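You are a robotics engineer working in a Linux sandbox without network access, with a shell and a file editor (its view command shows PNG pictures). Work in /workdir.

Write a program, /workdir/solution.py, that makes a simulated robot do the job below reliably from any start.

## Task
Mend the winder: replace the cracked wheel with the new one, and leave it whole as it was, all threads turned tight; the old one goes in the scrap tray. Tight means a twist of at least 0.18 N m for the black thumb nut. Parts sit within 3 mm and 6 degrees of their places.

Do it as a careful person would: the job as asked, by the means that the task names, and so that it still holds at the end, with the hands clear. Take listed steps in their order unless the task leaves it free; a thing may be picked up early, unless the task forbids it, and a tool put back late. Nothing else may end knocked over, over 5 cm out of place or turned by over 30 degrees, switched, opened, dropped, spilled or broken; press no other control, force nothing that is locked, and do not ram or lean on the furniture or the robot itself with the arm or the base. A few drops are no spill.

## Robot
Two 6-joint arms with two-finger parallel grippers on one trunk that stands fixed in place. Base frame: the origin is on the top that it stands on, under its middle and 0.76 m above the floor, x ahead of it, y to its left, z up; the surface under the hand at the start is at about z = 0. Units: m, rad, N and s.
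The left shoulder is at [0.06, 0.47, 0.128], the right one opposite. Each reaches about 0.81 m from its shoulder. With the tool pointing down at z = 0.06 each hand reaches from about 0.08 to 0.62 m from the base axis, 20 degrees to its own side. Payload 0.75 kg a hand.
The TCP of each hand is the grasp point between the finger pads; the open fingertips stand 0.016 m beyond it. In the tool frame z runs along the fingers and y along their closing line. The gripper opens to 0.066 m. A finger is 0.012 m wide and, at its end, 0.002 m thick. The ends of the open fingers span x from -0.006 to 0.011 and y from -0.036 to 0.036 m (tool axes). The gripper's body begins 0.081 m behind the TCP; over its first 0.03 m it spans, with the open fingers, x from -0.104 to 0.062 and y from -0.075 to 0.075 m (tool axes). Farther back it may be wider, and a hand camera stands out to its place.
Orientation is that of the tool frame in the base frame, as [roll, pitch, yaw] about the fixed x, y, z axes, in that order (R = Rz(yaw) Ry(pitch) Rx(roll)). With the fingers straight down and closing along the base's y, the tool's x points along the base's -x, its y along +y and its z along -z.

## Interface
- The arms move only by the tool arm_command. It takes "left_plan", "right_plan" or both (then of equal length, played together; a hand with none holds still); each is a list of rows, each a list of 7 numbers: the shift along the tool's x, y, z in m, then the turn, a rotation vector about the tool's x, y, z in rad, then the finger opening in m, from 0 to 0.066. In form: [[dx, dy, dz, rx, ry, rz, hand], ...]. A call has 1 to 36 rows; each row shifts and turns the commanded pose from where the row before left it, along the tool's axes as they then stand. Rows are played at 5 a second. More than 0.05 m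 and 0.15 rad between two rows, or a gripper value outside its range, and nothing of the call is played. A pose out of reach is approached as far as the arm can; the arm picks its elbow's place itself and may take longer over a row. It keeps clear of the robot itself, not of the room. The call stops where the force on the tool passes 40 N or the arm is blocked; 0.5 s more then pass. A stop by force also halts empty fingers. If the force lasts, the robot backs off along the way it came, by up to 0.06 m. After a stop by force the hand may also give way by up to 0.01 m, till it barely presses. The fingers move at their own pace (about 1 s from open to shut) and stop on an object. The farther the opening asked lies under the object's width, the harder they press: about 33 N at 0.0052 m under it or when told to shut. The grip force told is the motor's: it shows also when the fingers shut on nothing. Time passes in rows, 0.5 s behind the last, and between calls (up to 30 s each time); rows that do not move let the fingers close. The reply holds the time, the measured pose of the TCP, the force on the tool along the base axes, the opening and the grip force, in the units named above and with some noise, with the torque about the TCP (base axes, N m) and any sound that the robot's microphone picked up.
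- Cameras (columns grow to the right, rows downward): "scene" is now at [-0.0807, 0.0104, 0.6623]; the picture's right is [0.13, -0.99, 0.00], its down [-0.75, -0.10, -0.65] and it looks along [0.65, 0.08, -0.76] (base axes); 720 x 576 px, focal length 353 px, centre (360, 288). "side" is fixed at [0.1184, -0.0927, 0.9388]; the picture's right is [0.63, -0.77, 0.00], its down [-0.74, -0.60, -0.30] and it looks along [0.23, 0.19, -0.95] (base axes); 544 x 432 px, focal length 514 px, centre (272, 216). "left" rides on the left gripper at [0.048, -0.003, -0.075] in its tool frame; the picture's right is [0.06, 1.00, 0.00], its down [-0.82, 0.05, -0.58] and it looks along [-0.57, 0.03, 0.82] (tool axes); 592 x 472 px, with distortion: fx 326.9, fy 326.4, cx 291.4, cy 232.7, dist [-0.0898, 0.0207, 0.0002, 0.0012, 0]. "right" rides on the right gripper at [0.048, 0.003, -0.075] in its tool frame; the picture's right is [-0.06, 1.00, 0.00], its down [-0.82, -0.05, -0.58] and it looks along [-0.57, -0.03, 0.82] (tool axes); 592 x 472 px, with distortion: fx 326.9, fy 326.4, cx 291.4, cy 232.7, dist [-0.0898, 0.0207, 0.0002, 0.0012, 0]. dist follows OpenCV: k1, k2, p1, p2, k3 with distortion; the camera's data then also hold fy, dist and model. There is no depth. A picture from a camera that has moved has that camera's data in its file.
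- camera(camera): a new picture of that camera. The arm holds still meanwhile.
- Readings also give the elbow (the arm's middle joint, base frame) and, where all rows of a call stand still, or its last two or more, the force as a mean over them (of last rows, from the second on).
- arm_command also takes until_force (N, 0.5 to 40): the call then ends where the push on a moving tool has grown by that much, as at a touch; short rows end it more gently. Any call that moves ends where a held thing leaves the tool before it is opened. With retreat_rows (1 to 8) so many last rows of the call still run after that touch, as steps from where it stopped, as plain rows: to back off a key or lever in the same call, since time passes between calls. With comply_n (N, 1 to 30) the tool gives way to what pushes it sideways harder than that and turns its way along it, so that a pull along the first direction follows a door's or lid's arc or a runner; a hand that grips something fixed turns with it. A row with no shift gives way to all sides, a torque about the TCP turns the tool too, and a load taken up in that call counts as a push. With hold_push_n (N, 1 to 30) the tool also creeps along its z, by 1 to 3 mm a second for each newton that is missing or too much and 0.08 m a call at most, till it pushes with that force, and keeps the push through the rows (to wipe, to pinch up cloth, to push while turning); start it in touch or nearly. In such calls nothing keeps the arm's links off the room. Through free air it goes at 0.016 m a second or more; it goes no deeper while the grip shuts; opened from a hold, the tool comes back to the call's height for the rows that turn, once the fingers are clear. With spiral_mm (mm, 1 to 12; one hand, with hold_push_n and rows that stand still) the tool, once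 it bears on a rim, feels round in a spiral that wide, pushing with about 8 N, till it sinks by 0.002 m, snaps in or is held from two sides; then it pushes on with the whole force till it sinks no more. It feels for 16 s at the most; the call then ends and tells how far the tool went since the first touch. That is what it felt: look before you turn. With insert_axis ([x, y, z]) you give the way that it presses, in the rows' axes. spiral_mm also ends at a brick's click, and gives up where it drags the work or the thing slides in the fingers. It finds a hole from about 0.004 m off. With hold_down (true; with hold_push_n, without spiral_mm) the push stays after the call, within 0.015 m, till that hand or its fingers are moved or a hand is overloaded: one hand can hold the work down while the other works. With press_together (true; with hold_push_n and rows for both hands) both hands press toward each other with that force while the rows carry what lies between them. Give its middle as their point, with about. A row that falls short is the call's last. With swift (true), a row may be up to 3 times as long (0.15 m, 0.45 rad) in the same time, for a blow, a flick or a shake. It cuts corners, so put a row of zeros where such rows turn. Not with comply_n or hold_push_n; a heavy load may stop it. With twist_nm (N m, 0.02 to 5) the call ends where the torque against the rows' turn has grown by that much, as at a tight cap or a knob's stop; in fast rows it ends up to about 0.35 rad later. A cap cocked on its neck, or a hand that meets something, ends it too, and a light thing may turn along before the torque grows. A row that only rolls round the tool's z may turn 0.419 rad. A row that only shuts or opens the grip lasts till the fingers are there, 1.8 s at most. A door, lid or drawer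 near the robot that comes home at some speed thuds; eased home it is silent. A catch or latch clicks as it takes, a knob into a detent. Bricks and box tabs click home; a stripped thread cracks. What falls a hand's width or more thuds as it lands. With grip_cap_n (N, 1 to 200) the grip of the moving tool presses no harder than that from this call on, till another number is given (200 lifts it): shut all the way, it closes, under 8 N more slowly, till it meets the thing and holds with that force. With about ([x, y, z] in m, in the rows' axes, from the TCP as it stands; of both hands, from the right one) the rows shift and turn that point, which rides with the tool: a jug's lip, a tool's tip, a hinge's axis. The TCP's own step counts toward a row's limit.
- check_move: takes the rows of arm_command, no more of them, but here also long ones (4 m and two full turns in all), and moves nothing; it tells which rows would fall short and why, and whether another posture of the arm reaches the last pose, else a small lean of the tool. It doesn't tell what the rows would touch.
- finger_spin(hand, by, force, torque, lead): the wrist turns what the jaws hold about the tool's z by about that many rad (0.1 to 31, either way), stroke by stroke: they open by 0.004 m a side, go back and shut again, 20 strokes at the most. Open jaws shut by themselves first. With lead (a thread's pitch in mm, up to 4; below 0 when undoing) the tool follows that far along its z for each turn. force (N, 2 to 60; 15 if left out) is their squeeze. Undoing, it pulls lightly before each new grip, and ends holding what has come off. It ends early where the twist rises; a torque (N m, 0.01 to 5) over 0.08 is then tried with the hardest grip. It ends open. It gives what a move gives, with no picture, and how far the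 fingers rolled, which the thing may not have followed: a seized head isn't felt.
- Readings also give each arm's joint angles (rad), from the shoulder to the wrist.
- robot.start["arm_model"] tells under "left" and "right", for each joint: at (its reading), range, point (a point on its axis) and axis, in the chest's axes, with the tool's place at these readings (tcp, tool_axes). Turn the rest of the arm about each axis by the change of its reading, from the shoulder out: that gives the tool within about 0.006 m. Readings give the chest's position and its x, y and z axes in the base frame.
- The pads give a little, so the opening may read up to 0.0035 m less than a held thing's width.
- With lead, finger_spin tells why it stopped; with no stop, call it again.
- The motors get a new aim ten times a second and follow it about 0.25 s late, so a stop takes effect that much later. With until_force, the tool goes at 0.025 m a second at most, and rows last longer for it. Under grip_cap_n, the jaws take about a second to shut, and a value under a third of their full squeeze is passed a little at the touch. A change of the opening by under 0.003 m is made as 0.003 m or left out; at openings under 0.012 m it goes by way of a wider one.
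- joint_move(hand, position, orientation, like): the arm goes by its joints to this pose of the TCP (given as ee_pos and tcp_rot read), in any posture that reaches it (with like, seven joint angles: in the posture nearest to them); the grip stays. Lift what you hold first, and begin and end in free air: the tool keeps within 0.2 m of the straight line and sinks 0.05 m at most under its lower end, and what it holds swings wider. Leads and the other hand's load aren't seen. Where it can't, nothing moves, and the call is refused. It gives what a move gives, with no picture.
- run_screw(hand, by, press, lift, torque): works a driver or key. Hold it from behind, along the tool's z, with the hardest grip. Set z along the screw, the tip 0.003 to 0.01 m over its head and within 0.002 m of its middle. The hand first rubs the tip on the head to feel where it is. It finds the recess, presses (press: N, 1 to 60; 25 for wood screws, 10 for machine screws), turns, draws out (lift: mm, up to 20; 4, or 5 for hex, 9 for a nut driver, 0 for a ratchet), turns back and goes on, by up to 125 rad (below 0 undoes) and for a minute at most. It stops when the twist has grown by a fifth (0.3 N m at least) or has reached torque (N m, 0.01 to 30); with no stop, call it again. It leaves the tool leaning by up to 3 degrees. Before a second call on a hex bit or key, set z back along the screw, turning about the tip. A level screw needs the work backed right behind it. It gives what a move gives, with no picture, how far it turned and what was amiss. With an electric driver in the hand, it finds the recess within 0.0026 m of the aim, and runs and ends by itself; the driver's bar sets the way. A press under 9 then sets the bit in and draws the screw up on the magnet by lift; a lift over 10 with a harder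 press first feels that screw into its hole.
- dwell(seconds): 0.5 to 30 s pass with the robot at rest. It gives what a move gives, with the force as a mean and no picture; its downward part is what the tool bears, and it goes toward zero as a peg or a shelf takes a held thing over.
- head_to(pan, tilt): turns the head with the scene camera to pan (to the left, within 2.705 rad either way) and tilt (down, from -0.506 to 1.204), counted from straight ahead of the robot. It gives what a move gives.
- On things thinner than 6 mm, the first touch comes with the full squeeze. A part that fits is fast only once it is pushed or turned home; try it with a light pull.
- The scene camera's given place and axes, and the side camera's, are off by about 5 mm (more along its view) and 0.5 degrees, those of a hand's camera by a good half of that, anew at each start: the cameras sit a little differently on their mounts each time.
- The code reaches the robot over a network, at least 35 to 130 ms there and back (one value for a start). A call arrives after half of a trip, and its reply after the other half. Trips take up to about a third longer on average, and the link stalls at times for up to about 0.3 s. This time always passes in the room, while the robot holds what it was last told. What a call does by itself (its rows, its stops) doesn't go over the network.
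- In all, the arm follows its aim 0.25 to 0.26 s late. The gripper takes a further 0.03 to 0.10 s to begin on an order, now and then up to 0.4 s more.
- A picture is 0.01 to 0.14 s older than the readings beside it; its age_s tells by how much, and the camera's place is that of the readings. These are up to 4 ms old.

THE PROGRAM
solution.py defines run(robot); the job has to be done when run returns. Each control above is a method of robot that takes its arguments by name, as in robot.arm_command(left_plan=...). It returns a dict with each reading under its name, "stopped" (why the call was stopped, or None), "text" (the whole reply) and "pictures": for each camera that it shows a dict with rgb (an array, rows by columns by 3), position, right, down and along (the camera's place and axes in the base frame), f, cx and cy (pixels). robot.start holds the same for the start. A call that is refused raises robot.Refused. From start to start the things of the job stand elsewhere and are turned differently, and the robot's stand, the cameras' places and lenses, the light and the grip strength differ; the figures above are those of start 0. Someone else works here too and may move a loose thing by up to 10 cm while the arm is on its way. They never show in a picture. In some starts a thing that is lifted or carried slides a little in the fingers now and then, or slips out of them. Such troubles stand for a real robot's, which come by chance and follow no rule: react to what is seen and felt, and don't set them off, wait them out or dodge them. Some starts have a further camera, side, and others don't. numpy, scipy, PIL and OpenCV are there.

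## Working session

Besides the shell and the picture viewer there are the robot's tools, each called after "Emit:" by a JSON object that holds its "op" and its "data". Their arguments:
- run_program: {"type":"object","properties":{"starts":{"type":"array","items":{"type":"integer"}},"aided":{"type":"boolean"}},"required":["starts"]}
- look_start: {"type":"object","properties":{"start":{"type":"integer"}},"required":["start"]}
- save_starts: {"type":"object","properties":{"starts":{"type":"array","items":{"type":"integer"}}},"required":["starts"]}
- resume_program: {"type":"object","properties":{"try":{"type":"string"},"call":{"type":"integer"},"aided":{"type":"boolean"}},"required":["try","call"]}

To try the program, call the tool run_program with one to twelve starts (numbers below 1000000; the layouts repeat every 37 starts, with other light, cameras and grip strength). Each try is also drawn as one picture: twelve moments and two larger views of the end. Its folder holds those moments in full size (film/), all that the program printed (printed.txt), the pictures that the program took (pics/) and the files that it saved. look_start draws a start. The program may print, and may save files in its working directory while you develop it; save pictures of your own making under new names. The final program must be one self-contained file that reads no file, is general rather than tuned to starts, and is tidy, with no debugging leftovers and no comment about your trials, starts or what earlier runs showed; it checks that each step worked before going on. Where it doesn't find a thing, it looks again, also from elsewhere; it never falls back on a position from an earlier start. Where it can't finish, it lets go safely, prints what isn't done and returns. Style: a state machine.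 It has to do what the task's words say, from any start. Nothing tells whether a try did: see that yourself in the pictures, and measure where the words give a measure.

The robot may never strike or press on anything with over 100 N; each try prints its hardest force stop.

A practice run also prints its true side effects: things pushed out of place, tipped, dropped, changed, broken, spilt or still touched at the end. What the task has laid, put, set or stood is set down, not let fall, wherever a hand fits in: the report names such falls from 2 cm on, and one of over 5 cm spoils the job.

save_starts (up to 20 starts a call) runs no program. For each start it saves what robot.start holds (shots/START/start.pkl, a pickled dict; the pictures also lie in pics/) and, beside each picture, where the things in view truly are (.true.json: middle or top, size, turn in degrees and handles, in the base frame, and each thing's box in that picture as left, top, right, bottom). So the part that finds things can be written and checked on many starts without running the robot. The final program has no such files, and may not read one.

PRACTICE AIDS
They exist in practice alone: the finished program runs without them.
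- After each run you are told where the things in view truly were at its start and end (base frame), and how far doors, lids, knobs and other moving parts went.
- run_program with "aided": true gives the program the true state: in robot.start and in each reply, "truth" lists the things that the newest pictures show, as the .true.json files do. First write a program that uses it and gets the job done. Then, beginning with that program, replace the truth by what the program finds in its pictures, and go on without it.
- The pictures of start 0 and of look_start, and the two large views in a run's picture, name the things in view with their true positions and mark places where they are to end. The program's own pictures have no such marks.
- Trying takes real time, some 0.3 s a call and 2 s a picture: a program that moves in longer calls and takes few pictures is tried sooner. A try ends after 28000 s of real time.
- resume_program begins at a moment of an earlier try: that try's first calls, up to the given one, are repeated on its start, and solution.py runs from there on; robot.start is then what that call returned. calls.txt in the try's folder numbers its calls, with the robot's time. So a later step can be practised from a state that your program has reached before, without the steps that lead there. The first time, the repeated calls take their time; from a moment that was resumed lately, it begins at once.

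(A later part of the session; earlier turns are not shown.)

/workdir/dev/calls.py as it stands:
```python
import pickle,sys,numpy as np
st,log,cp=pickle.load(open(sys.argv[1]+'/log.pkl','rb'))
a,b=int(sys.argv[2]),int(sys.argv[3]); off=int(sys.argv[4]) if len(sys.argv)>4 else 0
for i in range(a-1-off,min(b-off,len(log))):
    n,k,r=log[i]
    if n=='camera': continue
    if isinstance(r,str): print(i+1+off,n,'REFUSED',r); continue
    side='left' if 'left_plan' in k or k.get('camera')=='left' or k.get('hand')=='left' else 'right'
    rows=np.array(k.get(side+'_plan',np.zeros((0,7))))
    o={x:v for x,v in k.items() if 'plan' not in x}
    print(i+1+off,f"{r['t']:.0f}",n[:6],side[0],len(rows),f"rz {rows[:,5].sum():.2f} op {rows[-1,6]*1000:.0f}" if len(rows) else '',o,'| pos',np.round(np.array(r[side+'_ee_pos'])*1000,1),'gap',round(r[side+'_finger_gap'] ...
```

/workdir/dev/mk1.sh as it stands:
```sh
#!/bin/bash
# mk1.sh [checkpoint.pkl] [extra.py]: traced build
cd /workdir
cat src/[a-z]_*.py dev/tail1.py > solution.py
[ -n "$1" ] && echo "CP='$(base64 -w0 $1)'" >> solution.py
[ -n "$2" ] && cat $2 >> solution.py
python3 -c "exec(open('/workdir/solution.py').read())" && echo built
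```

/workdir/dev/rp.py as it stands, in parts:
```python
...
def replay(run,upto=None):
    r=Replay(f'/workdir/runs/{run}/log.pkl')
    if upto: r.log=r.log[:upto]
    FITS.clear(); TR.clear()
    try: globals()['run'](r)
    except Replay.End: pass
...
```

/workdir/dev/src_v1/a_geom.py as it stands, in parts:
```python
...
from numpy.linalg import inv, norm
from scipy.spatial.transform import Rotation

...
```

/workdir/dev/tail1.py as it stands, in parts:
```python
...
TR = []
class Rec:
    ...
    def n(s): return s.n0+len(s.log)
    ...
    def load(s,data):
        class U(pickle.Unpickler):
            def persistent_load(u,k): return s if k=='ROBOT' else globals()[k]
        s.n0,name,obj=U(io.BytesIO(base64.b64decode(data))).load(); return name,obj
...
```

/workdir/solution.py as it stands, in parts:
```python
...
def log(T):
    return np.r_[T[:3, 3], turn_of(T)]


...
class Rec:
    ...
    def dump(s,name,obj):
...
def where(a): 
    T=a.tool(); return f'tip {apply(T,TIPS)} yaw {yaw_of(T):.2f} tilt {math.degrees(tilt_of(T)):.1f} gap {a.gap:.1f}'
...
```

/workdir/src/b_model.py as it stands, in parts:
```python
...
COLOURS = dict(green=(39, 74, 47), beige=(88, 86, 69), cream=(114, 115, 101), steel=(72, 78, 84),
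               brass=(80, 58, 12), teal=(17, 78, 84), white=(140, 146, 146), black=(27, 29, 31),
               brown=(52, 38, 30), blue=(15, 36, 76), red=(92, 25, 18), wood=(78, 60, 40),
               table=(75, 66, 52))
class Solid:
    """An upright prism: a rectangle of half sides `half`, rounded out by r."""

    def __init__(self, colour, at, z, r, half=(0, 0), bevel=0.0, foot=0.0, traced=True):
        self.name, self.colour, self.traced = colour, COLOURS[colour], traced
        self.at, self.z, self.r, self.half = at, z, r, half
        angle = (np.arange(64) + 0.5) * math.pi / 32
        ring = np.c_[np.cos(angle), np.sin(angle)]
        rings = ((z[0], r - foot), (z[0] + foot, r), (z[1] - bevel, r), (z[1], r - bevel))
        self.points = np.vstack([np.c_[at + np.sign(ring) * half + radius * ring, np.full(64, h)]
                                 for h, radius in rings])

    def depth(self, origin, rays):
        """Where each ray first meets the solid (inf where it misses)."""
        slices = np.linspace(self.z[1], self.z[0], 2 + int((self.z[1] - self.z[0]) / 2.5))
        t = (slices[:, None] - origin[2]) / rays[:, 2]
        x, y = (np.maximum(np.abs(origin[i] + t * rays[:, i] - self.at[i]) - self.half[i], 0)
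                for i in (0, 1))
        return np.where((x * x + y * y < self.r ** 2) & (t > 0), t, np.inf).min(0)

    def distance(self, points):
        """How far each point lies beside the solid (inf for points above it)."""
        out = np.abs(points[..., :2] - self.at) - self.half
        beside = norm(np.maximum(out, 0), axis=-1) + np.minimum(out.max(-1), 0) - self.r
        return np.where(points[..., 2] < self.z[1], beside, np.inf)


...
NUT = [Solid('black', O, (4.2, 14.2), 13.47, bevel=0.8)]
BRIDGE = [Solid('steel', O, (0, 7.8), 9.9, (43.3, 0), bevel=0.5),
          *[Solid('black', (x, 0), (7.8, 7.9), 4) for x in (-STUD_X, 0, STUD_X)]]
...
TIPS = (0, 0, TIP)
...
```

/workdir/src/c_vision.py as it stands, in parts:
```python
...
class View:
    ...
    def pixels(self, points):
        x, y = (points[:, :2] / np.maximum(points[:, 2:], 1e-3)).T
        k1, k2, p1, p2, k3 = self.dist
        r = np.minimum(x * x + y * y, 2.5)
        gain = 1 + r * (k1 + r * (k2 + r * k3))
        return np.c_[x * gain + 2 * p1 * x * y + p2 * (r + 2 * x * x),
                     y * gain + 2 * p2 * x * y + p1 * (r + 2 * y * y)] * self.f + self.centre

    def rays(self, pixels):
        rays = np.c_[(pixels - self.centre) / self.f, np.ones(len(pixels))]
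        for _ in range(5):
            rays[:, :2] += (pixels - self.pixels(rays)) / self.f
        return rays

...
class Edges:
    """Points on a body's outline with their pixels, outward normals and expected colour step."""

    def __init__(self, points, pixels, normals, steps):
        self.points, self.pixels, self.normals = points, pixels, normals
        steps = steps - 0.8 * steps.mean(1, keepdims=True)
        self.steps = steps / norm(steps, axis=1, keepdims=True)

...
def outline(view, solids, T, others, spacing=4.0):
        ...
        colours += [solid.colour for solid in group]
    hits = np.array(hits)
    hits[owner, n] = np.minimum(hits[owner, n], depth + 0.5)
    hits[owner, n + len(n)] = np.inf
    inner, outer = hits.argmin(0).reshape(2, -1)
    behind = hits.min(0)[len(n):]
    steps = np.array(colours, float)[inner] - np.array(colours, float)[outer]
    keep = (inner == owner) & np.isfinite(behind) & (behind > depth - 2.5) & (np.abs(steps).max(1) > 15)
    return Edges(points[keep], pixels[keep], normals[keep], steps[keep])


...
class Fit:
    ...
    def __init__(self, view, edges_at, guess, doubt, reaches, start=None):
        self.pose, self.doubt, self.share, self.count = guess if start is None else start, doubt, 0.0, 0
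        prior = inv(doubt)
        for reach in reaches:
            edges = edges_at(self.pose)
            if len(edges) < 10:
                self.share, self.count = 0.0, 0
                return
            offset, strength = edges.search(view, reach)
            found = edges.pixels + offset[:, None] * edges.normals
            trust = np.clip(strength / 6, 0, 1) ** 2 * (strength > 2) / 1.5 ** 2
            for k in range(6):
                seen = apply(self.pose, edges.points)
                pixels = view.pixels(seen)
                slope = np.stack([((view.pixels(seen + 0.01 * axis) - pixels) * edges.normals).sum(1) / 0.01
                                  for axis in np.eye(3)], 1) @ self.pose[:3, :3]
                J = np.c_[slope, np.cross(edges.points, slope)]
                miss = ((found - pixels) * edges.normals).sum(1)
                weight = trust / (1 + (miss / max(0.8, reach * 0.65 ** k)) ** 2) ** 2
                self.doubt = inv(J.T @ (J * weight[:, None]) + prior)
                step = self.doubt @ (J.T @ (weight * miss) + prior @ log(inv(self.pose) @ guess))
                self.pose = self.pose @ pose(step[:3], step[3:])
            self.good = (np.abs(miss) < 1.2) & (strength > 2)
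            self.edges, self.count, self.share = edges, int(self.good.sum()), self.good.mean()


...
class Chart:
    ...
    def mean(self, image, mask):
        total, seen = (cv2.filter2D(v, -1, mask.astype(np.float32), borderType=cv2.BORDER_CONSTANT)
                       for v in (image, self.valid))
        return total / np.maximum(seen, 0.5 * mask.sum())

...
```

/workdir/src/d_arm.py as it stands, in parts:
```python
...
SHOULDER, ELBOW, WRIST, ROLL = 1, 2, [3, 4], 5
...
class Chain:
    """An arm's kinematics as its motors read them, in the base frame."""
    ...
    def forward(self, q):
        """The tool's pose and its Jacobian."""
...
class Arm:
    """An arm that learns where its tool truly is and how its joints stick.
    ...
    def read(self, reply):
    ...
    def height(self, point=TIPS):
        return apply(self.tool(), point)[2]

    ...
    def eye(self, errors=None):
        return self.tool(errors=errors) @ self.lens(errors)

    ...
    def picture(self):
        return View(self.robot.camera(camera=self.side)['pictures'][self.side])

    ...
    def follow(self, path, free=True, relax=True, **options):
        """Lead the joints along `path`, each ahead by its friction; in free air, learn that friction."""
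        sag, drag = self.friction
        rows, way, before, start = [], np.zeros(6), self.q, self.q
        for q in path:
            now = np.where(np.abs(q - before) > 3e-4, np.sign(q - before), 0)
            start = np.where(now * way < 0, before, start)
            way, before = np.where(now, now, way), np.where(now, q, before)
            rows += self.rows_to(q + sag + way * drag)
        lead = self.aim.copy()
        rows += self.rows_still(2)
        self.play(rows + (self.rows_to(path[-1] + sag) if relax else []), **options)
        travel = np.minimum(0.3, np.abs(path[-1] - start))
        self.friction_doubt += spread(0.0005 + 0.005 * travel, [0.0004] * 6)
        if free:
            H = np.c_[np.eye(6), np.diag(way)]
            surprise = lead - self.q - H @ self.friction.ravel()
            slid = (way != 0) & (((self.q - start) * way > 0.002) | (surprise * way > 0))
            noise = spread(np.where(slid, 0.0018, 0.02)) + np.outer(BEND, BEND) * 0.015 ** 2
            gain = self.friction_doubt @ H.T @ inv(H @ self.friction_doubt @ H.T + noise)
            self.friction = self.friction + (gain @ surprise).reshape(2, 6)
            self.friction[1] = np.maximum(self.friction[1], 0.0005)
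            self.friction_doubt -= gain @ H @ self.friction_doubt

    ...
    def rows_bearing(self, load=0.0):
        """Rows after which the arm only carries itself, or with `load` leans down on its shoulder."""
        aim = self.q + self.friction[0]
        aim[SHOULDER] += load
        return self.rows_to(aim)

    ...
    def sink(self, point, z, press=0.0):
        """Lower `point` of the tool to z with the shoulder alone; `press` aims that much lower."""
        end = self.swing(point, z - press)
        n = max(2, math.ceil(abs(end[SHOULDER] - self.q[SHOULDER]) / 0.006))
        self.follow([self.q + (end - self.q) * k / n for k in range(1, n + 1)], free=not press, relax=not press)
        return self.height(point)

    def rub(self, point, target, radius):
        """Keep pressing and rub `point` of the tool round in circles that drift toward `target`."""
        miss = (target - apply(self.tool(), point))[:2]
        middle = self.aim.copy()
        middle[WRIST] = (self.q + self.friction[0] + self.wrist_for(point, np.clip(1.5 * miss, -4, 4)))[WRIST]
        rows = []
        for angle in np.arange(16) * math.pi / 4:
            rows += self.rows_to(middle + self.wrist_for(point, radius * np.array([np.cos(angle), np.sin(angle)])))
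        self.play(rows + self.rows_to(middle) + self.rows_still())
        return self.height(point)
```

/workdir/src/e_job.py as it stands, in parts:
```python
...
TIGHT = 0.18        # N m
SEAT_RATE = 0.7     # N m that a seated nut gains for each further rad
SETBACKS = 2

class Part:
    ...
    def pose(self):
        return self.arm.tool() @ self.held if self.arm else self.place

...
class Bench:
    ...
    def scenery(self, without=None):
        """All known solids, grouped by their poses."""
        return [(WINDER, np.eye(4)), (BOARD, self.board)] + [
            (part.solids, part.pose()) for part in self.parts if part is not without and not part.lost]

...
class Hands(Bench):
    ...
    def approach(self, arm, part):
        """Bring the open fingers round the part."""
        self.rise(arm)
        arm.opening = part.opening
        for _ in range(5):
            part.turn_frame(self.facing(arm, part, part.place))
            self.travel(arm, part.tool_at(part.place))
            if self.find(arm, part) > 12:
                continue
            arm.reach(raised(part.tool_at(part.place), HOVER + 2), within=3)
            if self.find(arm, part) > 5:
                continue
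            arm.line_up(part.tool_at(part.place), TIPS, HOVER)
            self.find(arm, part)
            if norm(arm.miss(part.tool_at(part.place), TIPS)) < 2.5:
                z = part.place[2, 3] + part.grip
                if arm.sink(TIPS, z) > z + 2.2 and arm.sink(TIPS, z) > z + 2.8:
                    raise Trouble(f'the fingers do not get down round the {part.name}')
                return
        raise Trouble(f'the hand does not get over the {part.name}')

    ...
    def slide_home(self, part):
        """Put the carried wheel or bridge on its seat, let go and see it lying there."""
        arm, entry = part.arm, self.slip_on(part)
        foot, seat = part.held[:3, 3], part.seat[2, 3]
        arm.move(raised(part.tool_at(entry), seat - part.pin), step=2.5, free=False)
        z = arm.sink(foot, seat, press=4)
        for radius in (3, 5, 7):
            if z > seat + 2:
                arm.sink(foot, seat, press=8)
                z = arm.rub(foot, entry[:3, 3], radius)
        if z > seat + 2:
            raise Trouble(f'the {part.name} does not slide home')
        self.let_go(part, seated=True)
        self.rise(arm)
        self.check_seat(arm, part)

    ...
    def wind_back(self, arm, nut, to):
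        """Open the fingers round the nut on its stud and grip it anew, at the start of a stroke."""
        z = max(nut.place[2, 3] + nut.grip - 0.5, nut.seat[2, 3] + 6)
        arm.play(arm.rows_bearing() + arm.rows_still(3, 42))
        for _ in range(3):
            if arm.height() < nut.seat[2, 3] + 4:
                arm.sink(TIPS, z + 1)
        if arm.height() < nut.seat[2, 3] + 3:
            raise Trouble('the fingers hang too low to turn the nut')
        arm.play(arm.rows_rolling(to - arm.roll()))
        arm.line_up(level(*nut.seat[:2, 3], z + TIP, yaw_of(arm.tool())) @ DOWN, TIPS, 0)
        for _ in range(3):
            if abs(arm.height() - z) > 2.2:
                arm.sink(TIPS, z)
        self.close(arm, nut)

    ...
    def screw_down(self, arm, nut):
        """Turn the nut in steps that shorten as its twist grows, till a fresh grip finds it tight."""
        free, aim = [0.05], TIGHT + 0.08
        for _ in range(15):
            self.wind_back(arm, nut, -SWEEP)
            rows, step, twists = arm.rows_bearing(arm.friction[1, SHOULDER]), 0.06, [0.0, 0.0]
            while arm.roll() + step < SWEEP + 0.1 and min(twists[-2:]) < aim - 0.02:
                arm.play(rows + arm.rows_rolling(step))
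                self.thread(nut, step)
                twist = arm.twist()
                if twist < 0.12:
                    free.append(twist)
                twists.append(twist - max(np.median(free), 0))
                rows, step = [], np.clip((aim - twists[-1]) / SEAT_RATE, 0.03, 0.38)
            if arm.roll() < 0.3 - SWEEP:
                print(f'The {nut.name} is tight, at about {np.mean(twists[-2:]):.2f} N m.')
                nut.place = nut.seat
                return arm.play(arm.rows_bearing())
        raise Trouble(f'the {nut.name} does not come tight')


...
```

```bash
cd /workdir; sed -n 1,24p runs/019_start18/trace.txt | cut -c1-170; python3 dev/calls.py runs/019_start18 14 20; cat > dev/t8.py <<'E'
import pickle,sys,numpy as np
np.set_printoptions(precision=1,suppress=True,linewidth=200)
exec(open('/workdir/dev/rp.py').read())
_f=Arm.follow
def f(s,path,free=True,relax=True,**o):
    q0=s.q.copy(); fr=s.friction.copy(); _f(s,path,free,relax,**o)
    if a<=R.n()<=b: print(R.n(),'want',(path[-1]-q0)*1e3,'got',(s.q-q0)*1e3,'sag',fr[0]*1e3,'drag',fr[1]*1e3)
Arm.follow=f
a,b=int(sys.argv[2]),int(sys.argv[3])
replay(sys.argv[1],b+1)
E
python3 dev/t8.py 019_start18 8 20; python3 dev/t8.py 019_start20 86 100
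```

```text
   0     0 ===== survey
   0     0 rest left
   1     4 rest right
   3     8 overview: 0.88/163 [316.7  -5.8   3.4]/-0.02
   3     8 candidates: new wheel ['[ -18. -186.    9.]/-0.00']
   3     8 candidates: scrap tray ['[  2. 196.   9.]/-0.00']
   3     8 ===== undo_nuts
   3     8 calibrate left
   5    17  look 0.49/41 0.87/343 0.87/344 0.87/344 0.87/344 jump [ 4.6 -0.7 -1.7] tip [-13.2  28.6 146. ] yaw 0.06 tilt 4.0 gap 66.1
   7    21  look 0.86/72 1.00/299 1.00/299 1.00/299 1.00/299 jump [-0.5  0.3  2.5] tip [ -4.6   9.5 122.1] yaw -1.48 tilt 0.4 gap 66.1
   9    25  look 0.77/65 0.91/347 0.91/346 0.91/346 0.91/346 jump [-0.8 -0.1 -0.8] tip [ -0.2  -1.3 105.9] yaw 0.01 tilt 0.2 gap 66.1
   9    25 unscrew left far nut
   9    25  approach left far nut
  11    27   look 0.93/312 jump [-0.5 -0.2 -0.4] tip [41.7  0.2 87.2] yaw 0.00 tilt 0.4 gap 36.0
  14    30   look 0.93/311 jump [-0.2 -0.2  0.1] tip [40.8  0.  83. ] yaw 0.00 tilt 0.2 gap 36.0
  17    36   line_up: 3 calls miss [-0.2  0.4] h 13.1
  18    36   look 0.91/288 jump [-0.1  0.1 -0.2] tip [41.9 -1.5 77.4] yaw -0.00 tilt 1.1 gap 36.0
  19    38   sink: to 64.5 at [41.7 -0.2 67.1]
  20    39   sink: to 64.5 at [42.5 -0.5 67.3]
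  20    39   TROUBLE in approach the fingers do not get down round the far nut
  20    39 ===== recover
  20    39 ===== survey
  20    39 rest left
  22    47 rest right
15 32 arm_co l 4 rz 0.00 op 36 {} | pos [353.7  -5.   85.4] gap 36.0 F 0.2 M 0.0 roll 0.955 
16 34 arm_co l 7 rz 0.00 op 36 {} | pos [354.5  -5.9  93.1] gap 36.0 F 0.0 M 0.02 roll 0.955 
17 36 arm_co l 7 rz -0.00 op 36 {} | pos [355.2  -6.6  95.1] gap 36.0 F 0.0 M 0.02 roll 0.955 
19 38 arm_co l 7 rz -0.00 op 36 {} | pos [355.2  -5.6  84.7] gap 36.0 F 0.0 M 0.05 roll 0.955 
20 39 arm_co l 5 rz -0.00 op 36 {} | pos [355.8  -6.   84.9] gap 36.0 F 0.0 M 0.01 roll 0.955 
8 want [  -2.3   48.1  -39.2    8.3  -12.3 1492.4] got [  -3.5   53.3  -42.7   11.8  -14.5 1489.6] sag [-2.1 -3.   5.3  2.1 -2.7 -0.7] drag [ 0.6 11.8 10.8  6.1  1.5  1.6]
10 want [ -66.4  108.6 -137.    -1.1   31.5  -80. ] got [ -66.3  107.8 -133.5   -6.4   26.7  -77.8] sag [-1.9 -4.1  5.7  1.3 -1.7  0.9] drag [ 0.5 11.3 10.8  5.5  0.5  2.1]
12 want [ -1.5   1.2  16.8   7.  -15.8  -3.4] got [ -0.6   1.2  31.2  10.4 -17.4  -0.2] sag [-1.9 -4.3  5.6  2.9 -1.  -0.1] drag [ 0.5 11.  10.4  4.   1.3  2.6]
13 want [ -0.7  -0.1 -14.   -3.4   1.2  -3.1] got [  0.1   0.1 -18.9  -5.7   7.1   0.1] sag [-2.1 -4.8  2.9  2.2 -1.9 -1. ] drag [0.6 9.9 6.9 3.4 1.8 3.1]
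15 want [ -1.3 -24.2  56.4   2.6 -60.2  -4. ] got [ -0.7  -1.3  52.5   3.6 -51.9  -7. ] sag [-2.2 -4.9  3.   2.8 -2.7 -1.7] drag [0.7 9.9 7.1 3.  1.2 3.5]
16 want [  0.  -21.1   0.    0.    0.    0. ] got [-0.3 -9.7 -7.2 -0.2  3.2  0.2] sag [ -2.4 -12.2   0.7   2.5  -3.4  -1.1] drag [ 0.8 16.2  5.6  2.8  1.6  3.2]
17 want [ 0.  -7.9  0.   0.   0.   0. ] got [-1.3 -3.2 -0.7  2.3 -2.8 -0.3] sag [ -2.4 -13.2   1.7   2.5  -3.9  -1.1] drag [ 0.8 16.6  5.8  2.8  1.7  3.2]
19 want [ 0.  23.2  0.   0.   0.   0. ] got [-0.2 17.4  2.1 -2.  -1.1  0.2] sag [ -2.3 -13.6   2.1   2.5  -4.1  -1.1] drag [ 0.8 16.8  5.9  2.8  1.7  3.2]
20 want [0.  4.8 0.  0.  0.  0. ] got [-0.4  2.2 -4.7 -1.2  1.3 -0.1] sag [ -2.3 -13.1   1.6   2.5  -3.8  -1.1] drag [ 0.8 17.1  5.9  2.8  1.7  3.2]
Setback in undo_nuts: the fingers do not get down round the far nut.
87 want [  0.  -63.4 -74.6   0.8 138.   -1.8] got [  2.6 -72.7 -65.    2.7 131.1  -3.9] sag [ 0.8 -4.5  2.9  3.6 -3.1 -0.1] drag [ 2.6 16.5 10.8  2.2  5.4  0.7]
89 want [   36.2   477.4  -748.1     8.7   283.8 -4672.7] got [   38.8   467.2  -727.6     7.3   276.3 -4667.9] sag [ 0.8 -3.2  3.   3.2 -2.6  0.3] drag [ 2.6 15.8 10.2  1.9  5.4  0.5]
91 want [-1.7 15.6 -7.1  1.1 -8.2  1.7] got [  0.1   6.9   3.9  -0.1 -22.9   0. ] sag [ 0.  -2.1  1.3  3.5 -3.6 -2.3] drag [ 2.  16.  10.4  2.1  5.3  0.9]
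93 want [ 0.   0.   0.  -2.9 -6.   0. ] got [-0.1 -0.3  6.9 -7.1 -8.9  0.9] sag [-0.6 -1.4  1.5  3.7 -0.5 -1.6] drag [ 2.5 16.3  9.1  2.2  3.1  1.3]
94 want [ 0.   0.   0.   4.3 -4.5  0. ] got [ 1.  -0.4  4.8  1.8 -7.1 -0.2] sag [-0.6 -1.3  1.2  5.  -0.3 -1.6] drag [ 2.5 16.3  9.1  1.1  3.1  1.3]
96 want [ 0.  28.8  0.   0.   0.   0. ] got [ 0.3 27.8 11.3 -1.7 -7.3  0.1] sag [-0.6 -1.2  1.   5.6 -0.1 -1.6] drag [ 2.5 16.3  9.1  1.5  3.   1.3]
98 want [  0.  -19.2   0.    0.    0.    0. ] got [ -0.4 -11.2   9.5  -0.1  -4.6  -0. ] sag [-0.6 -1.3  0.9  5.6 -0.  -1.6] drag [ 2.5 16.3  9.1  1.5  3.   1.3]
99 want [  0.  -13.5   0.    0.    0.    0. ] got [-0.1 -6.5 13.6 -0.4 -9.7 -0.3] sag [-0.6 -2.4  1.   5.6 -0.2 -1.6] drag [ 2.5 16.9  8.9  1.5  3.   1.3]
100 want [  0.  -14.7   0.    0.    0.    0. ] got [ 0.  -9.3  8.3 -1.  -6.4  0.3] sag [-0.6 -3.4  1.1  5.6 -0.3 -1.6] drag [ 2.5 17.4  8.7  1.5  2.9  1.3]
Setback in undo_nuts: the fingers hang too low to turn the nut.
```

```bash
cd /workdir/dev; cat > t9.py <<'E'
import pickle,sys,glob,os,numpy as np
from multiprocessing import Pool
def one(run):
    g={}
    exec(open(f'/workdir/runs/{run}/solution.py').read(),g)
    Arm=g['Arm']; rec=[]
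    _f=Arm.follow
    def f(s,path,free=True,relax=True,**o):
        q0=s.q.copy(); fr=s.friction.copy()
        way,before,start=np.zeros(6),s.q,s.q
        for q in path:
            now=np.where(np.abs(q-before)>3e-4,np.sign(q-before),0); start=np.where(now*way<0,before,start); way,before=np.where(now,now,way),np.where(now,q,before)
        _f(s,path,free,relax,**o)
        rec.append(dict(n=g['R'].n(),side=s.side,q0=q0,q=s.q.copy(),end=path[-1],way=way,start=start,lead=path[-1]+fr[0]+way*fr[1],free=free,relax=relax,fr=fr,path=np.array(path)))
    Arm.follow=f
    r=g['Replay'](f'/workdir/runs/{run}/log.pkl')
    try: g['run'](r)
    except g['Replay'].End: pass
    return run,rec
runs=[os.path.basename(d) for d in sorted(glob.glob('/workdir/runs/01[89]_*'))]
with Pool(os.cpu_count()) as p: out=dict(p.map(one,runs))
pickle.dump(out,open('follow.pkl','wb')); print({k:len(v) for k,v in out.items()})
E
nproc; time python3 t9.py 2>&1 | grep -v -E "tight|mended|Setback|Giving" | tail -5
```

```text
2
{'018_start1': 181, '018_start10': 209, '018_start12': 173, '018_start13': 214, '018_start3': 168, '018_start7': 214, '018_start8': 113, '018_start9': 173, '019_start14': 178, '019_start15': 198, '019_start16': 160, '019_start17': 224, '019_start18': 190, '019_start19': 174, '019_start20': 199, '019_start21': 235, '019_start23': 226, '019_start24': 126}
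real	2m18.601s
user	4m19.950s
sys	0m6.497s
```

```bash
cd /workdir/dev; cat > t10.py <<'E'
import pickle,numpy as np
exec(''.join(open(f'/workdir/src/{f}.py').read() for f in ('a_geom','b_model','c_vision','d_arm')))
np.set_printoptions(precision=2,suppress=True,linewidth=200)
D=pickle.load(open('follow.pkl','rb'))
for run,rec in D.items():
    st=pickle.load(open(f'/workdir/runs/{run}/log.pkl','rb'))[0]
    ch={s:Chain(st,s) for s in ('left','right')}
    for r in rec:
        T,J=ch[r['side']].forward(r['q']); r['J']=J[:3]
pickle.dump(D,open('followJ.pkl','wb'))
E
python3 t10.py; cat > t11.py <<'E'
import pickle,numpy as np
from numpy.linalg import inv,norm
np.set_printoptions(precision=2,suppress=True,linewidth=200)
D=pickle.load(open('followJ.pkl','rb'))
BEND=np.array([0,-0.47,1,0,-0.53,0]); BB=np.outer(BEND,BEND)
def spread(*s): return np.diag(np.hstack(s).astype(float)**2)
def ev(white=0.015,walk0=0,walk1=0,crept=0,q0=0.0005,q1=0.005,qd=0.0004,r0=0.0018,r1=0.02,usepress=False):
    E=[]
    for run,rec in D.items():
        F={s:[np.array([[0,-13,4,2,-2,0],[2,20,5,2,2,3]])*1e-3,spread([0.005]*6,[0.003]*6)] for s in ('left','right')}
        for r in rec:
            fr,P=F[r['side']]; way=r['way'].copy(); lead=r['lead']; q=r['q']; start=r['start']
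            travel=np.minimum(0.3,np.abs(r['end']-start))
            P=P+spread(q0+q1*travel,[qd]*6)
            P[:6,:6]+=BB*(walk0+walk1*travel[1:3].max())**2
            if r['free']:
                pred=np.clip(start,lead-fr[0]-fr[1],lead-fr[0]+fr[1])
                e=r['J']@(pred-q)
                E.append((norm(e),abs(e[2]),norm(e[:2]),np.abs(r['end']-r['q0'])[:5].max()))
                if crept:
                    way=np.where((way==0)&(np.abs(q-start)>crept),np.sign(q-start),way)
                    way=np.where((q-start)*way<-crept,-way,way)
                H=np.c_[np.eye(6),np.diag(way)]
                sur=lead-q-H@fr.ravel()
                slid=(way!=0)&(((q-start)*way>0.002)|(sur*way>0))
                N=spread(np.where(slid,r0,r1))+BB*white**2
                K=P@H.T@inv(H@P@H.T+N)
                fr=fr+(K@sur).reshape(2,6); fr[1]=np.maximum(fr[1],0.0005); P=P-K@H@P
            F[r['side']]=[fr,P]
    E=np.array(E); s=E[:,3]<0.06
    return f'small: mean {E[s,:3].mean(0)} p95 {np.percentile(E[s,:3],95,axis=0)} | large: mean {E[~s,:3].mean(0)} p95 {np.percentile(E[~s,:3],95,axis=0)}'
if __name__=='__main__':
  for k in (dict(),dict(crept=0.003),dict(white=0.006),dict(white=0.006,walk0=0.002,walk1=0.03),dict(white=0.006,walk0=0.002,walk1=0.03,crept=0.003),dict(white=0.003,walk0=0.002,walk1=0.03,crept=0.003),dict(white=0.01,walk0=0.002,walk1=0.03,crept=0.003),dict(white=0.006,walk0=0.001,walk1=0.01,crept=0.003),dict(white=0.006,walk0=0.001,walk1=0.03,crept=0.003,r1=0.008),dict(white=0.006,walk0=0.001,walk1=0.03,crept=0.003,r1=1)):
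    print(k,'\n   ',ev(**k))
E
python3 t11.py
```

```text
{} 
    small: mean [1.89 1.51 0.83] p95 [4.99 4.85 1.96] | large: mean [3.01 2.24 1.64] p95 [6.95 6.44 3.45]
{'crept': 0.003} 
    small: mean [1.85 1.45 0.84] p95 [4.88 4.72 2.  ] | large: mean [3.13 2.37 1.63] p95 [7.18 6.71 3.44]
{'white': 0.006} 
    small: mean [1.83 1.45 0.83] p95 [4.84 4.72 1.9 ] | large: mean [2.91 2.2  1.55] p95 [6.68 6.17 3.41]
{'white': 0.006, 'walk0': 0.002, 'walk1': 0.03} 
    small: mean [1.8  1.41 0.83] p95 [4.58 4.46 1.85] | large: mean [2.85 2.18 1.46] p95 [6.5  6.05 3.29]
{'white': 0.006, 'walk0': 0.002, 'walk1': 0.03, 'crept': 0.003} 
    small: mean [1.74 1.36 0.79] p95 [4.52 4.29 1.75] | large: mean [2.96 2.31 1.45] p95 [6.87 6.41 3.32]
{'white': 0.003, 'walk0': 0.002, 'walk1': 0.03, 'crept': 0.003} 
    small: mean [1.75 1.38 0.79] p95 [4.48 4.27 1.79] | large: mean [2.98 2.34 1.47] p95 [7.   6.48 3.37]
{'white': 0.01, 'walk0': 0.002, 'walk1': 0.03, 'crept': 0.003} 
    small: mean [1.75 1.36 0.8 ] p95 [4.52 4.34 1.79] | large: mean [2.96 2.31 1.47] p95 [6.81 6.43 3.31]
{'white': 0.006, 'walk0': 0.001, 'walk1': 0.01, 'crept': 0.003} 
    small: mean [1.74 1.36 0.79] p95 [4.54 4.38 1.81] | large: mean [2.98 2.32 1.48] p95 [6.82 6.47 3.29]
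{'white': 0.006, 'walk0': 0.001, 'walk1': 0.03, 'crept': 0.003, 'r1': 0.008} 
    small: mean [1.72 1.34 0.79] p95 [4.44 4.27 1.77] | large: mean [2.95 2.31 1.44] p95 [6.79 6.37 3.25]
{'white': 0.006, 'walk0': 0.001, 'walk1': 0.03, 'crept': 0.003, 'r1': 1} 
    small: mean [1.74 1.36 0.79] p95 [4.47 4.32 1.76] | large: mean [2.95 2.31 1.45] p95 [6.85 6.45 3.31]
```

```bash
cd /workdir/dev; cat > t12.py <<'E'
import pickle,numpy as np
np.set_printoptions(precision=1,suppress=True,linewidth=200)
D=pickle.load(open('followJ.pkl','rb'))
rows=[]
for run,rec in D.items():
    prev=None
    for r in rec:
        if r['free']:
            fr=r['fr']; pred=np.clip(r['start'],r['lead']-fr[0]-fr[1],r['lead']-fr[0]+fr[1])
            rows.append((*r['way'][1:3],*(np.abs(r['end']-r['start'])[1:3]*1e3),*((r['q']-pred)*1e3),(r['J']@(r['q']-pred))[2]))
R=np.array(rows)
for ws in (-1,0,1):
  for we in (-1,0,1):
    for lo,hi in ((0,8),(8,16),(16,40),(40,9999)):
        m=(R[:,0]==ws)&(R[:,1]==we)&(R[:,2]>=lo)&(R[:,2]<hi)
        if m.sum()>15: print(ws,we,lo,hi,m.sum(),'mean',R[m,4:].mean(0),'sd',R[m,4:].std(0))
E
python3 t12.py
```

```text
-1 -1 0 8 49 mean [ 0.1  0.1  0.2 -0.5 -1.2  0.2 -0.2] sd [1.3 4.  6.6 1.8 4.4 2.  2.8]
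-1 -1 8 16 37 mean [ 0.1  1.9  0.5 -0.5 -1.4  0.7 -1.1] sd [0.5 3.8 5.2 1.6 3.6 1.8 1.9]
-1 -1 16 40 72 mean [ 0.2  1.8  1.6 -0.2 -2.1 -0.  -1.4] sd [0.8 7.  6.9 2.4 4.  2.2 3.2]
-1 -1 40 9999 129 mean [-0.2 -4.7  4.   0.9 -2.6 -0.1  0.5] sd [2.3 5.3 5.6 2.6 3.5 3.5 1.3]
-1 0 0 8 86 mean [-0.1  1.6  1.4 -0.  -1.9  0.2 -1.3] sd [0.6 3.2 4.2 1.8 3.5 1.4 1.3]
-1 0 8 16 43 mean [ 0.   4.8  0.9 -0.2 -1.8  0.  -2.9] sd [0.8 5.1 5.8 1.5 4.  0.9 2.2]
-1 0 16 40 186 mean [ 0.1  4.5  1.2 -0.4 -1.8  0.  -2.8] sd [0.6 4.9 5.3 1.6 4.1 0.9 2.3]
-1 1 0 8 80 mean [ 0.6  1.8  1.6 -0.8 -1.5  0.6 -1.5] sd [1.9 5.  5.5 2.6 3.9 3.5 2.2]
-1 1 8 16 87 mean [ 0.5  5.6 -2.  -1.3  0.7  0.5 -2.4] sd [1.4 6.1 7.5 2.5 4.7 2.8 2.4]
-1 1 16 40 126 mean [ 0.   6.8 -2.1 -0.4  0.2  0.1 -3.1] sd [1.3 6.4 6.1 2.1 4.3 3.  3.6]
-1 1 40 9999 215 mean [ -2.7 -14.2   5.    4.3  -4.6  -3.    1.8] sd [ 6.9 13.6  6.   5.9  4.2  7.4  2.9]
0 -1 0 8 20 mean [-0.4 -0.3  6.1 -0.3 -3.4 -1.  -1.6] sd [1.3 0.7 5.5 1.5 4.5 2.9 1.6]
0 0 0 8 869 mean [-0.  -0.2 -0.3 -0.4 -0.5  0.1  0.2] sd [0.8 0.4 3.9 2.1 4.2 2.1 1.1]
0 1 0 8 24 mean [-0.1 -2.1 -5.5 -0.   3.2 -0.1  2.8] sd [0.5 3.4 6.6 1.3 3.9 1.4 3. ]
1 -1 0 8 44 mean [-0.1  0.6 -0.8 -0.2  0.5  0.2 -0.1] sd [1.4 4.2 8.6 3.  5.6 2.7 1.6]
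1 -1 8 16 20 mean [-0.7 -2.9  4.5  0.3 -3.2 -2.  -0.2] sd [2.1 5.4 9.2 2.8 6.  3.6 1.3]
1 -1 16 40 60 mean [ 0.4 -1.9  4.2 -0.8 -2.2  0.7 -0.4] sd [2.6 5.7 6.9 2.8 4.3 4.  2.4]
1 -1 40 9999 226 mean [ 2.   4.   1.2 -2.6  1.3  1.6 -2.4] sd [3.  5.2 8.5 3.6 5.2 4.1 2.6]
1 0 0 8 145 mean [-0.  -0.4 -1.5 -0.3  1.5 -0.2  0.6] sd [0.5 3.7 4.5 1.5 3.7 1.8 1.8]
1 0 8 16 42 mean [-0.   0.3 -1.4 -0.7  1.8 -0.5  0.2] sd [0.3 5.3 5.8 1.7 4.1 1.2 2.2]
1 0 16 40 155 mean [-0.  -0.9 -0.2 -0.2  0.4 -0.1  0.4] sd [0.8 4.3 4.4 2.  3.6 1.6 1.5]
1 0 40 9999 16 mean [-0.1 -1.4  2.1 -1.  -3.2  0.9  0. ] sd [1.6 2.7 1.9 1.7 2.2 2.9 0.8]
1 1 0 8 69 mean [ 0.1  0.4  2.5 -0.8  0.5  0.1 -0.9] sd [1.5 3.7 6.6 2.9 3.9 2.5 1.7]
1 1 8 16 37 mean [-0.  -0.4 -0.2 -0.7  0.8  0.5  0.2] sd [1.9 5.9 7.4 2.8 4.5 3.2 2.9]
1 1 16 40 29 mean [ 0.8  1.8 -0.8 -2.   2.2  1.  -0.6] sd [2.8 3.6 6.5 2.6 3.4 4.3 2. ]
1 1 40 9999 141 mean [-0.1 -2.1  4.2  0.1 -0.5  0.5 -0.3] sd [2.5 4.7 5.1 3.9 3.8 3.6 1.9]
```

```bash
cd /workdir; cp -r src dev/src_v2; python3 - <<'E'
import re
def sub(f,a,b):
    s=open(f).read(); assert s.count(a)==1,(f,a,s.count(a)); open(f,'w').write(s.replace(a,b))
f='src/b_model.py'
sub(f,'''    """An upright prism: a rectangle of half sides `half`, rounded out by r."""

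    def __init__(self, colour, at, z, r, half=(0, 0), bevel=0.0, foot=0.0, traced=True):
        self.name, self.colour, self.traced = colour, COLOURS[colour], traced
        self.at, self.z, self.r, self.half = at, z, r, half
''','''    """An upright prism: a rectangle of half sides `half`, rounded out by r.

    `glint` is how far a shining rim may shift its outline in a picture.
    """

    def __init__(self, colour, at, z, r, half=(0, 0), bevel=0.0, foot=0.0, glint=0.0, traced=True):
        self.name, self.colour, self.glint, self.traced = colour, COLOURS[colour], glint, traced
        self.at, self.z, self.r, self.half = at, z, r, half
        self.box = np.c_[at + np.outer((-1, 1), np.add(half, r)), z]
''')
sub(f,'''        slices = np.linspace(self.z[1], self.z[0], 2 + int((self.z[1] - self.z[0]) / 2.5))
        t = (slices[:, None] - origin[2]) / rays[:, 2]
''','''        ends = (self.box[:, None] - origin) / np.where(rays == 0, 1e-9, rays)
        near, far = ends.min(0).max(1), ends.max(0).min(1)
        t = np.linspace(near, far, 9)
''')
sub(f,"(x * x + y * y < self.r ** 2) & (t > 0), t","(x * x + y * y < self.r ** 2) & (t > 0) & (near < far), t")
sub(f,"(43.3, 0), bevel=0.5)","(43.3, 0), bevel=0.5, glint=0.5)")
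f='src/c_vision.py'
sub(f,'''    def __init__(self, points, pixels, normals, steps):
        self.points, self.pixels, self.normals = points, pixels, normals
''','''    def __init__(self, points, pixels, normals, steps, glints=0.0):
        self.points, self.pixels, self.normals = points, pixels, normals
        self.glints = np.broadcast_to(glints, len(points))
''')
sub(f,'''    return Edges(points[keep], pixels[keep], normals[keep], steps[keep])
''','''    glints = np.array([solid.glint for solid in solids])[owner] * view.f[0] / depth
    return Edges(*(v[keep] for v in (points, pixels, normals, steps, glints)))
''')
sub(f,'''        prior = inv(doubt)
''','''        prior, glint = block_diag(inv(doubt), 1), 0.0
''')
sub(f,'''                J = np.c_[slope, np.cross(edges.points, slope)]
                miss = ((found - pixels) * edges.normals).sum(1)
''','''                J = np.c_[slope, np.cross(edges.points, slope), edges.glints]
                miss = ((found - pixels) * edges.normals).sum(1) - glint * edges.glints
''')
sub(f,'''                self.doubt = inv(J.T @ (J * weight[:, None]) + prior)
                step = self.doubt @ (J.T @ (weight * miss) + prior @ log(inv(self.pose) @ guess))
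                self.pose = self.pose @ pose(step[:3], step[3:])
''','''                left = inv(J.T @ (J * weight[:, None]) + prior)
                step = left @ (J.T @ (weight * miss) + prior @ np.r_[log(inv(self.pose) @ guess), -glint])
                self.pose, self.doubt, glint = self.pose @ pose(step[:3], step[3:6]), left[:6, :6], glint + step[6]
''')
sub('src/a_geom.py','from scipy.spatial','from scipy.linalg import block_diag\nfrom scipy.spatial')
f='src/d_arm.py'
sub(f,'''        if free:
            H = np.c_[np.eye(6), np.diag(way)]
            surprise = lead - self.q - H @ self.friction.ravel()
            slid = (way != 0) & (((self.q - start) * way > 0.002) | (surprise * way > 0))
            noise = spread(np.where(slid, 0.0018, 0.02)) + np.outer(BEND, BEND) * 0.015 ** 2
''','''        self.friction_doubt[:6, :6] += np.outer(BEND, BEND) * (0.001 + 0.03 * travel[[SHOULDER, ELBOW]].max()) ** 2
        if free:
            moved = self.q - start
            way = np.where(np.abs(moved) > 0.003, np.sign(moved), way)
            H = np.c_[np.eye(6), np.diag(way)]
            surprise = lead - self.q - H @ self.friction.ravel()
            slid = (way != 0) & ((moved * way > 0.002) | (surprise * way > 0))
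            noise = spread(np.where(slid, 0.0018, 0.01)) + np.outer(BEND, BEND) * 0.006 ** 2
''')
sub(f,'''    def rub(self''','''    def settle(self, point, z, within, tries=3):
        """Bring `point` of the tool to the height z, aiming beyond it as far as that proves needed."""
        beyond = 0.0
        for _ in range(tries):
            if abs(self.height(point) - z) <= within:
                break
            beyond += 0.6 * (self.sink(point, z - beyond) - z)
        return self.height(point)

    def rub(self''')
f='src/e_job.py'
sub(f,'''                if arm.sink(TIPS, z) > z + 2.2 and arm.sink(TIPS, z) > z + 2.8:
''','''                if arm.settle(TIPS, z, 2.2) > z + 3.5:
''')
sub(f,'''        for _ in range(3):
            if arm.height() < nut.seat[2, 3] + 4:
                arm.sink(TIPS, z + 1)
        if arm.height() < nut.seat[2, 3] + 3:
''','''        if arm.height() < nut.seat[2, 3] + 4 and arm.settle(TIPS, z + 1, 3, tries=5) < nut.seat[2, 3] + 3:
''')
sub(f,'''        for _ in range(3):
            if abs(arm.height() - z) > 2.2:
                arm.sink(TIPS, z)
''','''        arm.settle(TIPS, z, 2.2)
''')
sub(f,'''        free, aim = [0.05], TIGHT + 0.08
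''','''        free, twists, aim = [0.05], [], TIGHT + 0.08
''')
sub(f,'''            rows, step, twists = arm.rows_bearing(arm.friction[1, SHOULDER]), 0.06, [0.0, 0.0]
''','''            rows, step = arm.rows_bearing(arm.friction[1, SHOULDER]), 0.06
            twists.append(0.0)
''')
sub(f,'''                rows, step = [], np.clip((aim - twists[-1]) / SEAT_RATE, 0.03, 0.38)
''','''                longest = 0.12 if max(twists[-8:]) > 0.14 else 0.38
                rows, step = [], np.clip((aim - twists[-1]) / SEAT_RATE, 0.03, longest)
''')
sub(f,'SETBACKS = 2','SETBACKS = 3')
E
cd dev; cat > t7.py <<'E'
exec(open('rp.py').read())
replay('019_start24',216)
print('\n'.join(l for l in TR if 'bridge' in l or 'held' in l))
E
python3 t7.py | cut -c1-180 | tail -22
```

```text
  70   152   look 1.00/62 1.00/62 0.99/179 jump [-0.1 -0.7  0.2] tip [41.1 -0.7 91.7] yaw 1.83 tilt 1.8 gap 24.7 held [-2.6  0.2  3.1] [-0.2 -2.  -0. ]
  74   159  look 1.00/62 1.00/63 1.00/30 jump [1.2 1.3 0.3] tip [-80.2 127.3  28.3] yaw 1.57 tilt 2.1 gap 24.7 held [-2.7  0.2  3.3] [-0.2 -1.9 -0. ]
 125   271   look 1.00/62 1.00/62 0.95/166 jump [-0.2 -0.2  0.1] tip [-40.8  -0.6  91.8] yaw 1.67 tilt 0.9 gap 24.7 held [-2.2  0.1  1.2] [-0.  -0.9 -0. ]
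 129   285  look 1.00/62 1.00/62 1.00/32 jump [0.2 0.1 0. ] tip [-85.7  57.5  27.4] yaw 2.75 tilt 1.0 gap 24.7 held [-2.2  0.1  3.4] [-0.  -0.8 -0. ]
 134   292 ===== lift_bridge
 134   292 approach left bridge
 144   312 carry_off left bridge
 146   314  look 0.64/167 0.76/197 0.97/312 jump [-0.  -0.2 -0.1] tip [ 1.5 -1.1 85.8] yaw 0.00 tilt 0.9 gap 19.4 held [ 0.2 -0.1 -3.3] [ 0.3  1.8 -0.4]
 147   319 set_down bridge [104. 122.   9.]/-1.57
```

```bash
cd /workdir/dev; cat > t7.py <<'E'
import sys,glob
src=''.join(open(f).read() for f in ['../src/a_geom.py','../src/b_model.py','../src/c_vision.py','src_v2/d_arm.py','src_v2/e_job.py','tail1.py'])
old=''.join(open(f).read() for f in sorted(glob.glob('src_v2/*.py'))+['tail1.py'])
g={}; exec(old,g); h={}; exec(src,h)
h['R']=type('x',(),{'n':lambda s:0})()
_fit=g['Bench'].fit
def fit(s,view,eye,part,guess,doubt,reaches=(10,5,2.5,2.5)):
    f=_fit(s,view,eye,part,guess,doubt,reaches)
    if part.name=='bridge':
        inv=g['inv']; mp={id(g[k]):h[k] for k in ('WINDER','BOARD','NUT','BRIDGE','TRAY')}
        others=[(mp.get(id(so),h['wheel']('red')),inv(eye)@pl) for so,pl in s.scenery(part)]
        n=h['Fit'](view,lambda T:h['outline'](view,h['BRIDGE'],T,others,3),inv(eye)@guess,doubt,reaches)
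        print(g['R'].n(),'held' if part.arm else 'lies','guess',guess[:3,3],'old %.2f'%f.share,(eye@f.pose)[:3,3],'new %.2f'%n.share,(eye@n.pose)[:3,3])
    return f
g['Bench'].fit=fit
r=g['Replay'](f'/workdir/runs/{sys.argv[1]}/log.pkl'); r.log=r.log[:int(sys.argv[2])]
try: g['run'](r)
except g['Replay'].End: pass
E
python3 t7.py 019_start24 234; python3 t7.py 019_start21 270 | head -20
```

```text
146 held guess [-0.1 -0.9 85. ] old 0.63 [ 0.3 -0.9 85.2] new 0.65 [-0.1 -1.  85.7]
146 held guess [-0.1 -0.9 85. ] old 0.64 [ 0.2 -0.9 85.3] new 0.78 [-0.6 -1.  87.5]
149 held guess [103.2 121.5  22. ] old 0.70 [103.5 120.2  19.8] new 0.82 [103.3 121.3  22.1]
149 held guess [103.2 121.5  22. ] old 0.77 [103.6 120.6  19.1] new 0.81 [103.3 121.3  22. ]
154 lies guess [101.1 120.7   6.2] old 0.53 [101.9 120.5   6. ] new 0.90 [101.5 121.1   6.8]
154 lies guess [101.1 122.7   9. ] old 0.55 [102.1 121.5   7.9] new 0.90 [101.5 121.5   8.2]
211 lies guess [102.1 121.5   7.9] old 0.60 [102.6 123.5   7.4] new 0.67 [103.6 123.8   8. ]
213 lies guess [102.6 123.5   7.4] old 0.54 [102.2 120.5   6.5] new 0.88 [101.8 121.    7.5]
213 lies guess [102.6 121.5   9. ] old 0.56 [102.3 121.2   7.9] new 0.88 [101.8 121.1   7.8]
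215 lies guess [102.3 121.2   7.9] old 0.81 [101.9 119.4   3.5] new 0.88 [101.6 121.5   8. ]
Setback in fit_bridge: the fingers do not get down round the bridge.
229 lies guess [101.9 119.4   3.5] old 0.60 [102.6 122.4   3.8] new 0.56 [103.8 123.4   3.8]
231 lies guess [102.6 122.4   3.8] old 0.74 [102.1 118.9   2.5] new 0.85 [101.8 120.5   6.2]
233 lies guess [102.1 118.9   2.5] old 0.78 [102.  118.9   2.5] new 0.79 [102.  119.1   2.9]
158 held guess [-0.1 -0.8 84.7] old 0.74 [-1.  -0.7 85.3] new 0.71 [-1.  -0.7 84.9]
158 held guess [-0.1 -0.8 84.7] old 0.78 [-1.  -0.7 85.4] new 0.78 [-1.2 -0.7 86.3]
161 held guess [-88.6  33.   20.5] old 0.78 [-88.7  32.6  19.2] new 0.80 [-88.8  32.7  20.3]
161 held guess [-88.6  33.   20.5] old 0.77 [-88.7  32.7  19.1] new 0.80 [-88.8  32.7  20.1]
166 lies guess [-89.6  35.9   8.4] old 0.86 [-89.2  35.2   7.6] new 0.83 [-89.2  35.3   7.9]
225 lies guess [-89.2  35.2   7.6] old 0.84 [-88.5  35.3   7.7] new 0.85 [-88.6  35.3   7.8]
227 lies guess [-88.5  35.3   7.7] old 0.90 [-87.3  35.5   7.2] new 0.88 [-87.4  34.4   8.6]
231 lies guess [-87.3  35.5   7.2] old 0.89 [-87.2  35.7   7. ] new 0.87 [-87.3  34.5   8.6]
235 held guess [-88.4  33.9  85. ] old 0.76 [-88.5  33.2  86.2] new 0.79 [-88.4  33.6  85.1]
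235 held guess [-88.4  33.9  85. ] old 0.75 [-88.5  33.1  86.3] new 0.80 [-88.4  33.7  84.6]
237 held guess [-2.1  0.3 89.6] old 0.63 [-1.9  0.3 90.5] new 0.64 [-1.4  0.3 90.6]
237 held guess [-2.1  0.3 89.6] old 0.64 [-1.9  0.3 90.6] new 0.65 [-1.1  0.3 91.9]
239 held guess [-0.7 -0.2 84.1] old 0.71 [-0.6 -0.2 84.2] new 0.71 [-0.6 -0.2 84.1]
239 held guess [-0.7 -0.2 84.1] old 0.71 [-0.6 -0.2 84.2] new 0.70 [-0.6 -0.2 84.3]
248 lies guess [-0.  0. 52.] old 0.74 [ 0.5 -0.2 51.7] new 0.72 [ 0.4 -0.2 51.1]
```

```bash
cd /workdir; python3 - <<'E'
def sub(f,a,b):
    s=open(f).read(); assert s.count(a)==1,(f,a,s.count(a)); open(f,'w').write(s.replace(a,b))
sub('src/e_job.py','''        if z > seat + 2:
            raise''','''        if z > seat + 4:
            raise''')
E
dev/mk1.sh
```

```text
built
```

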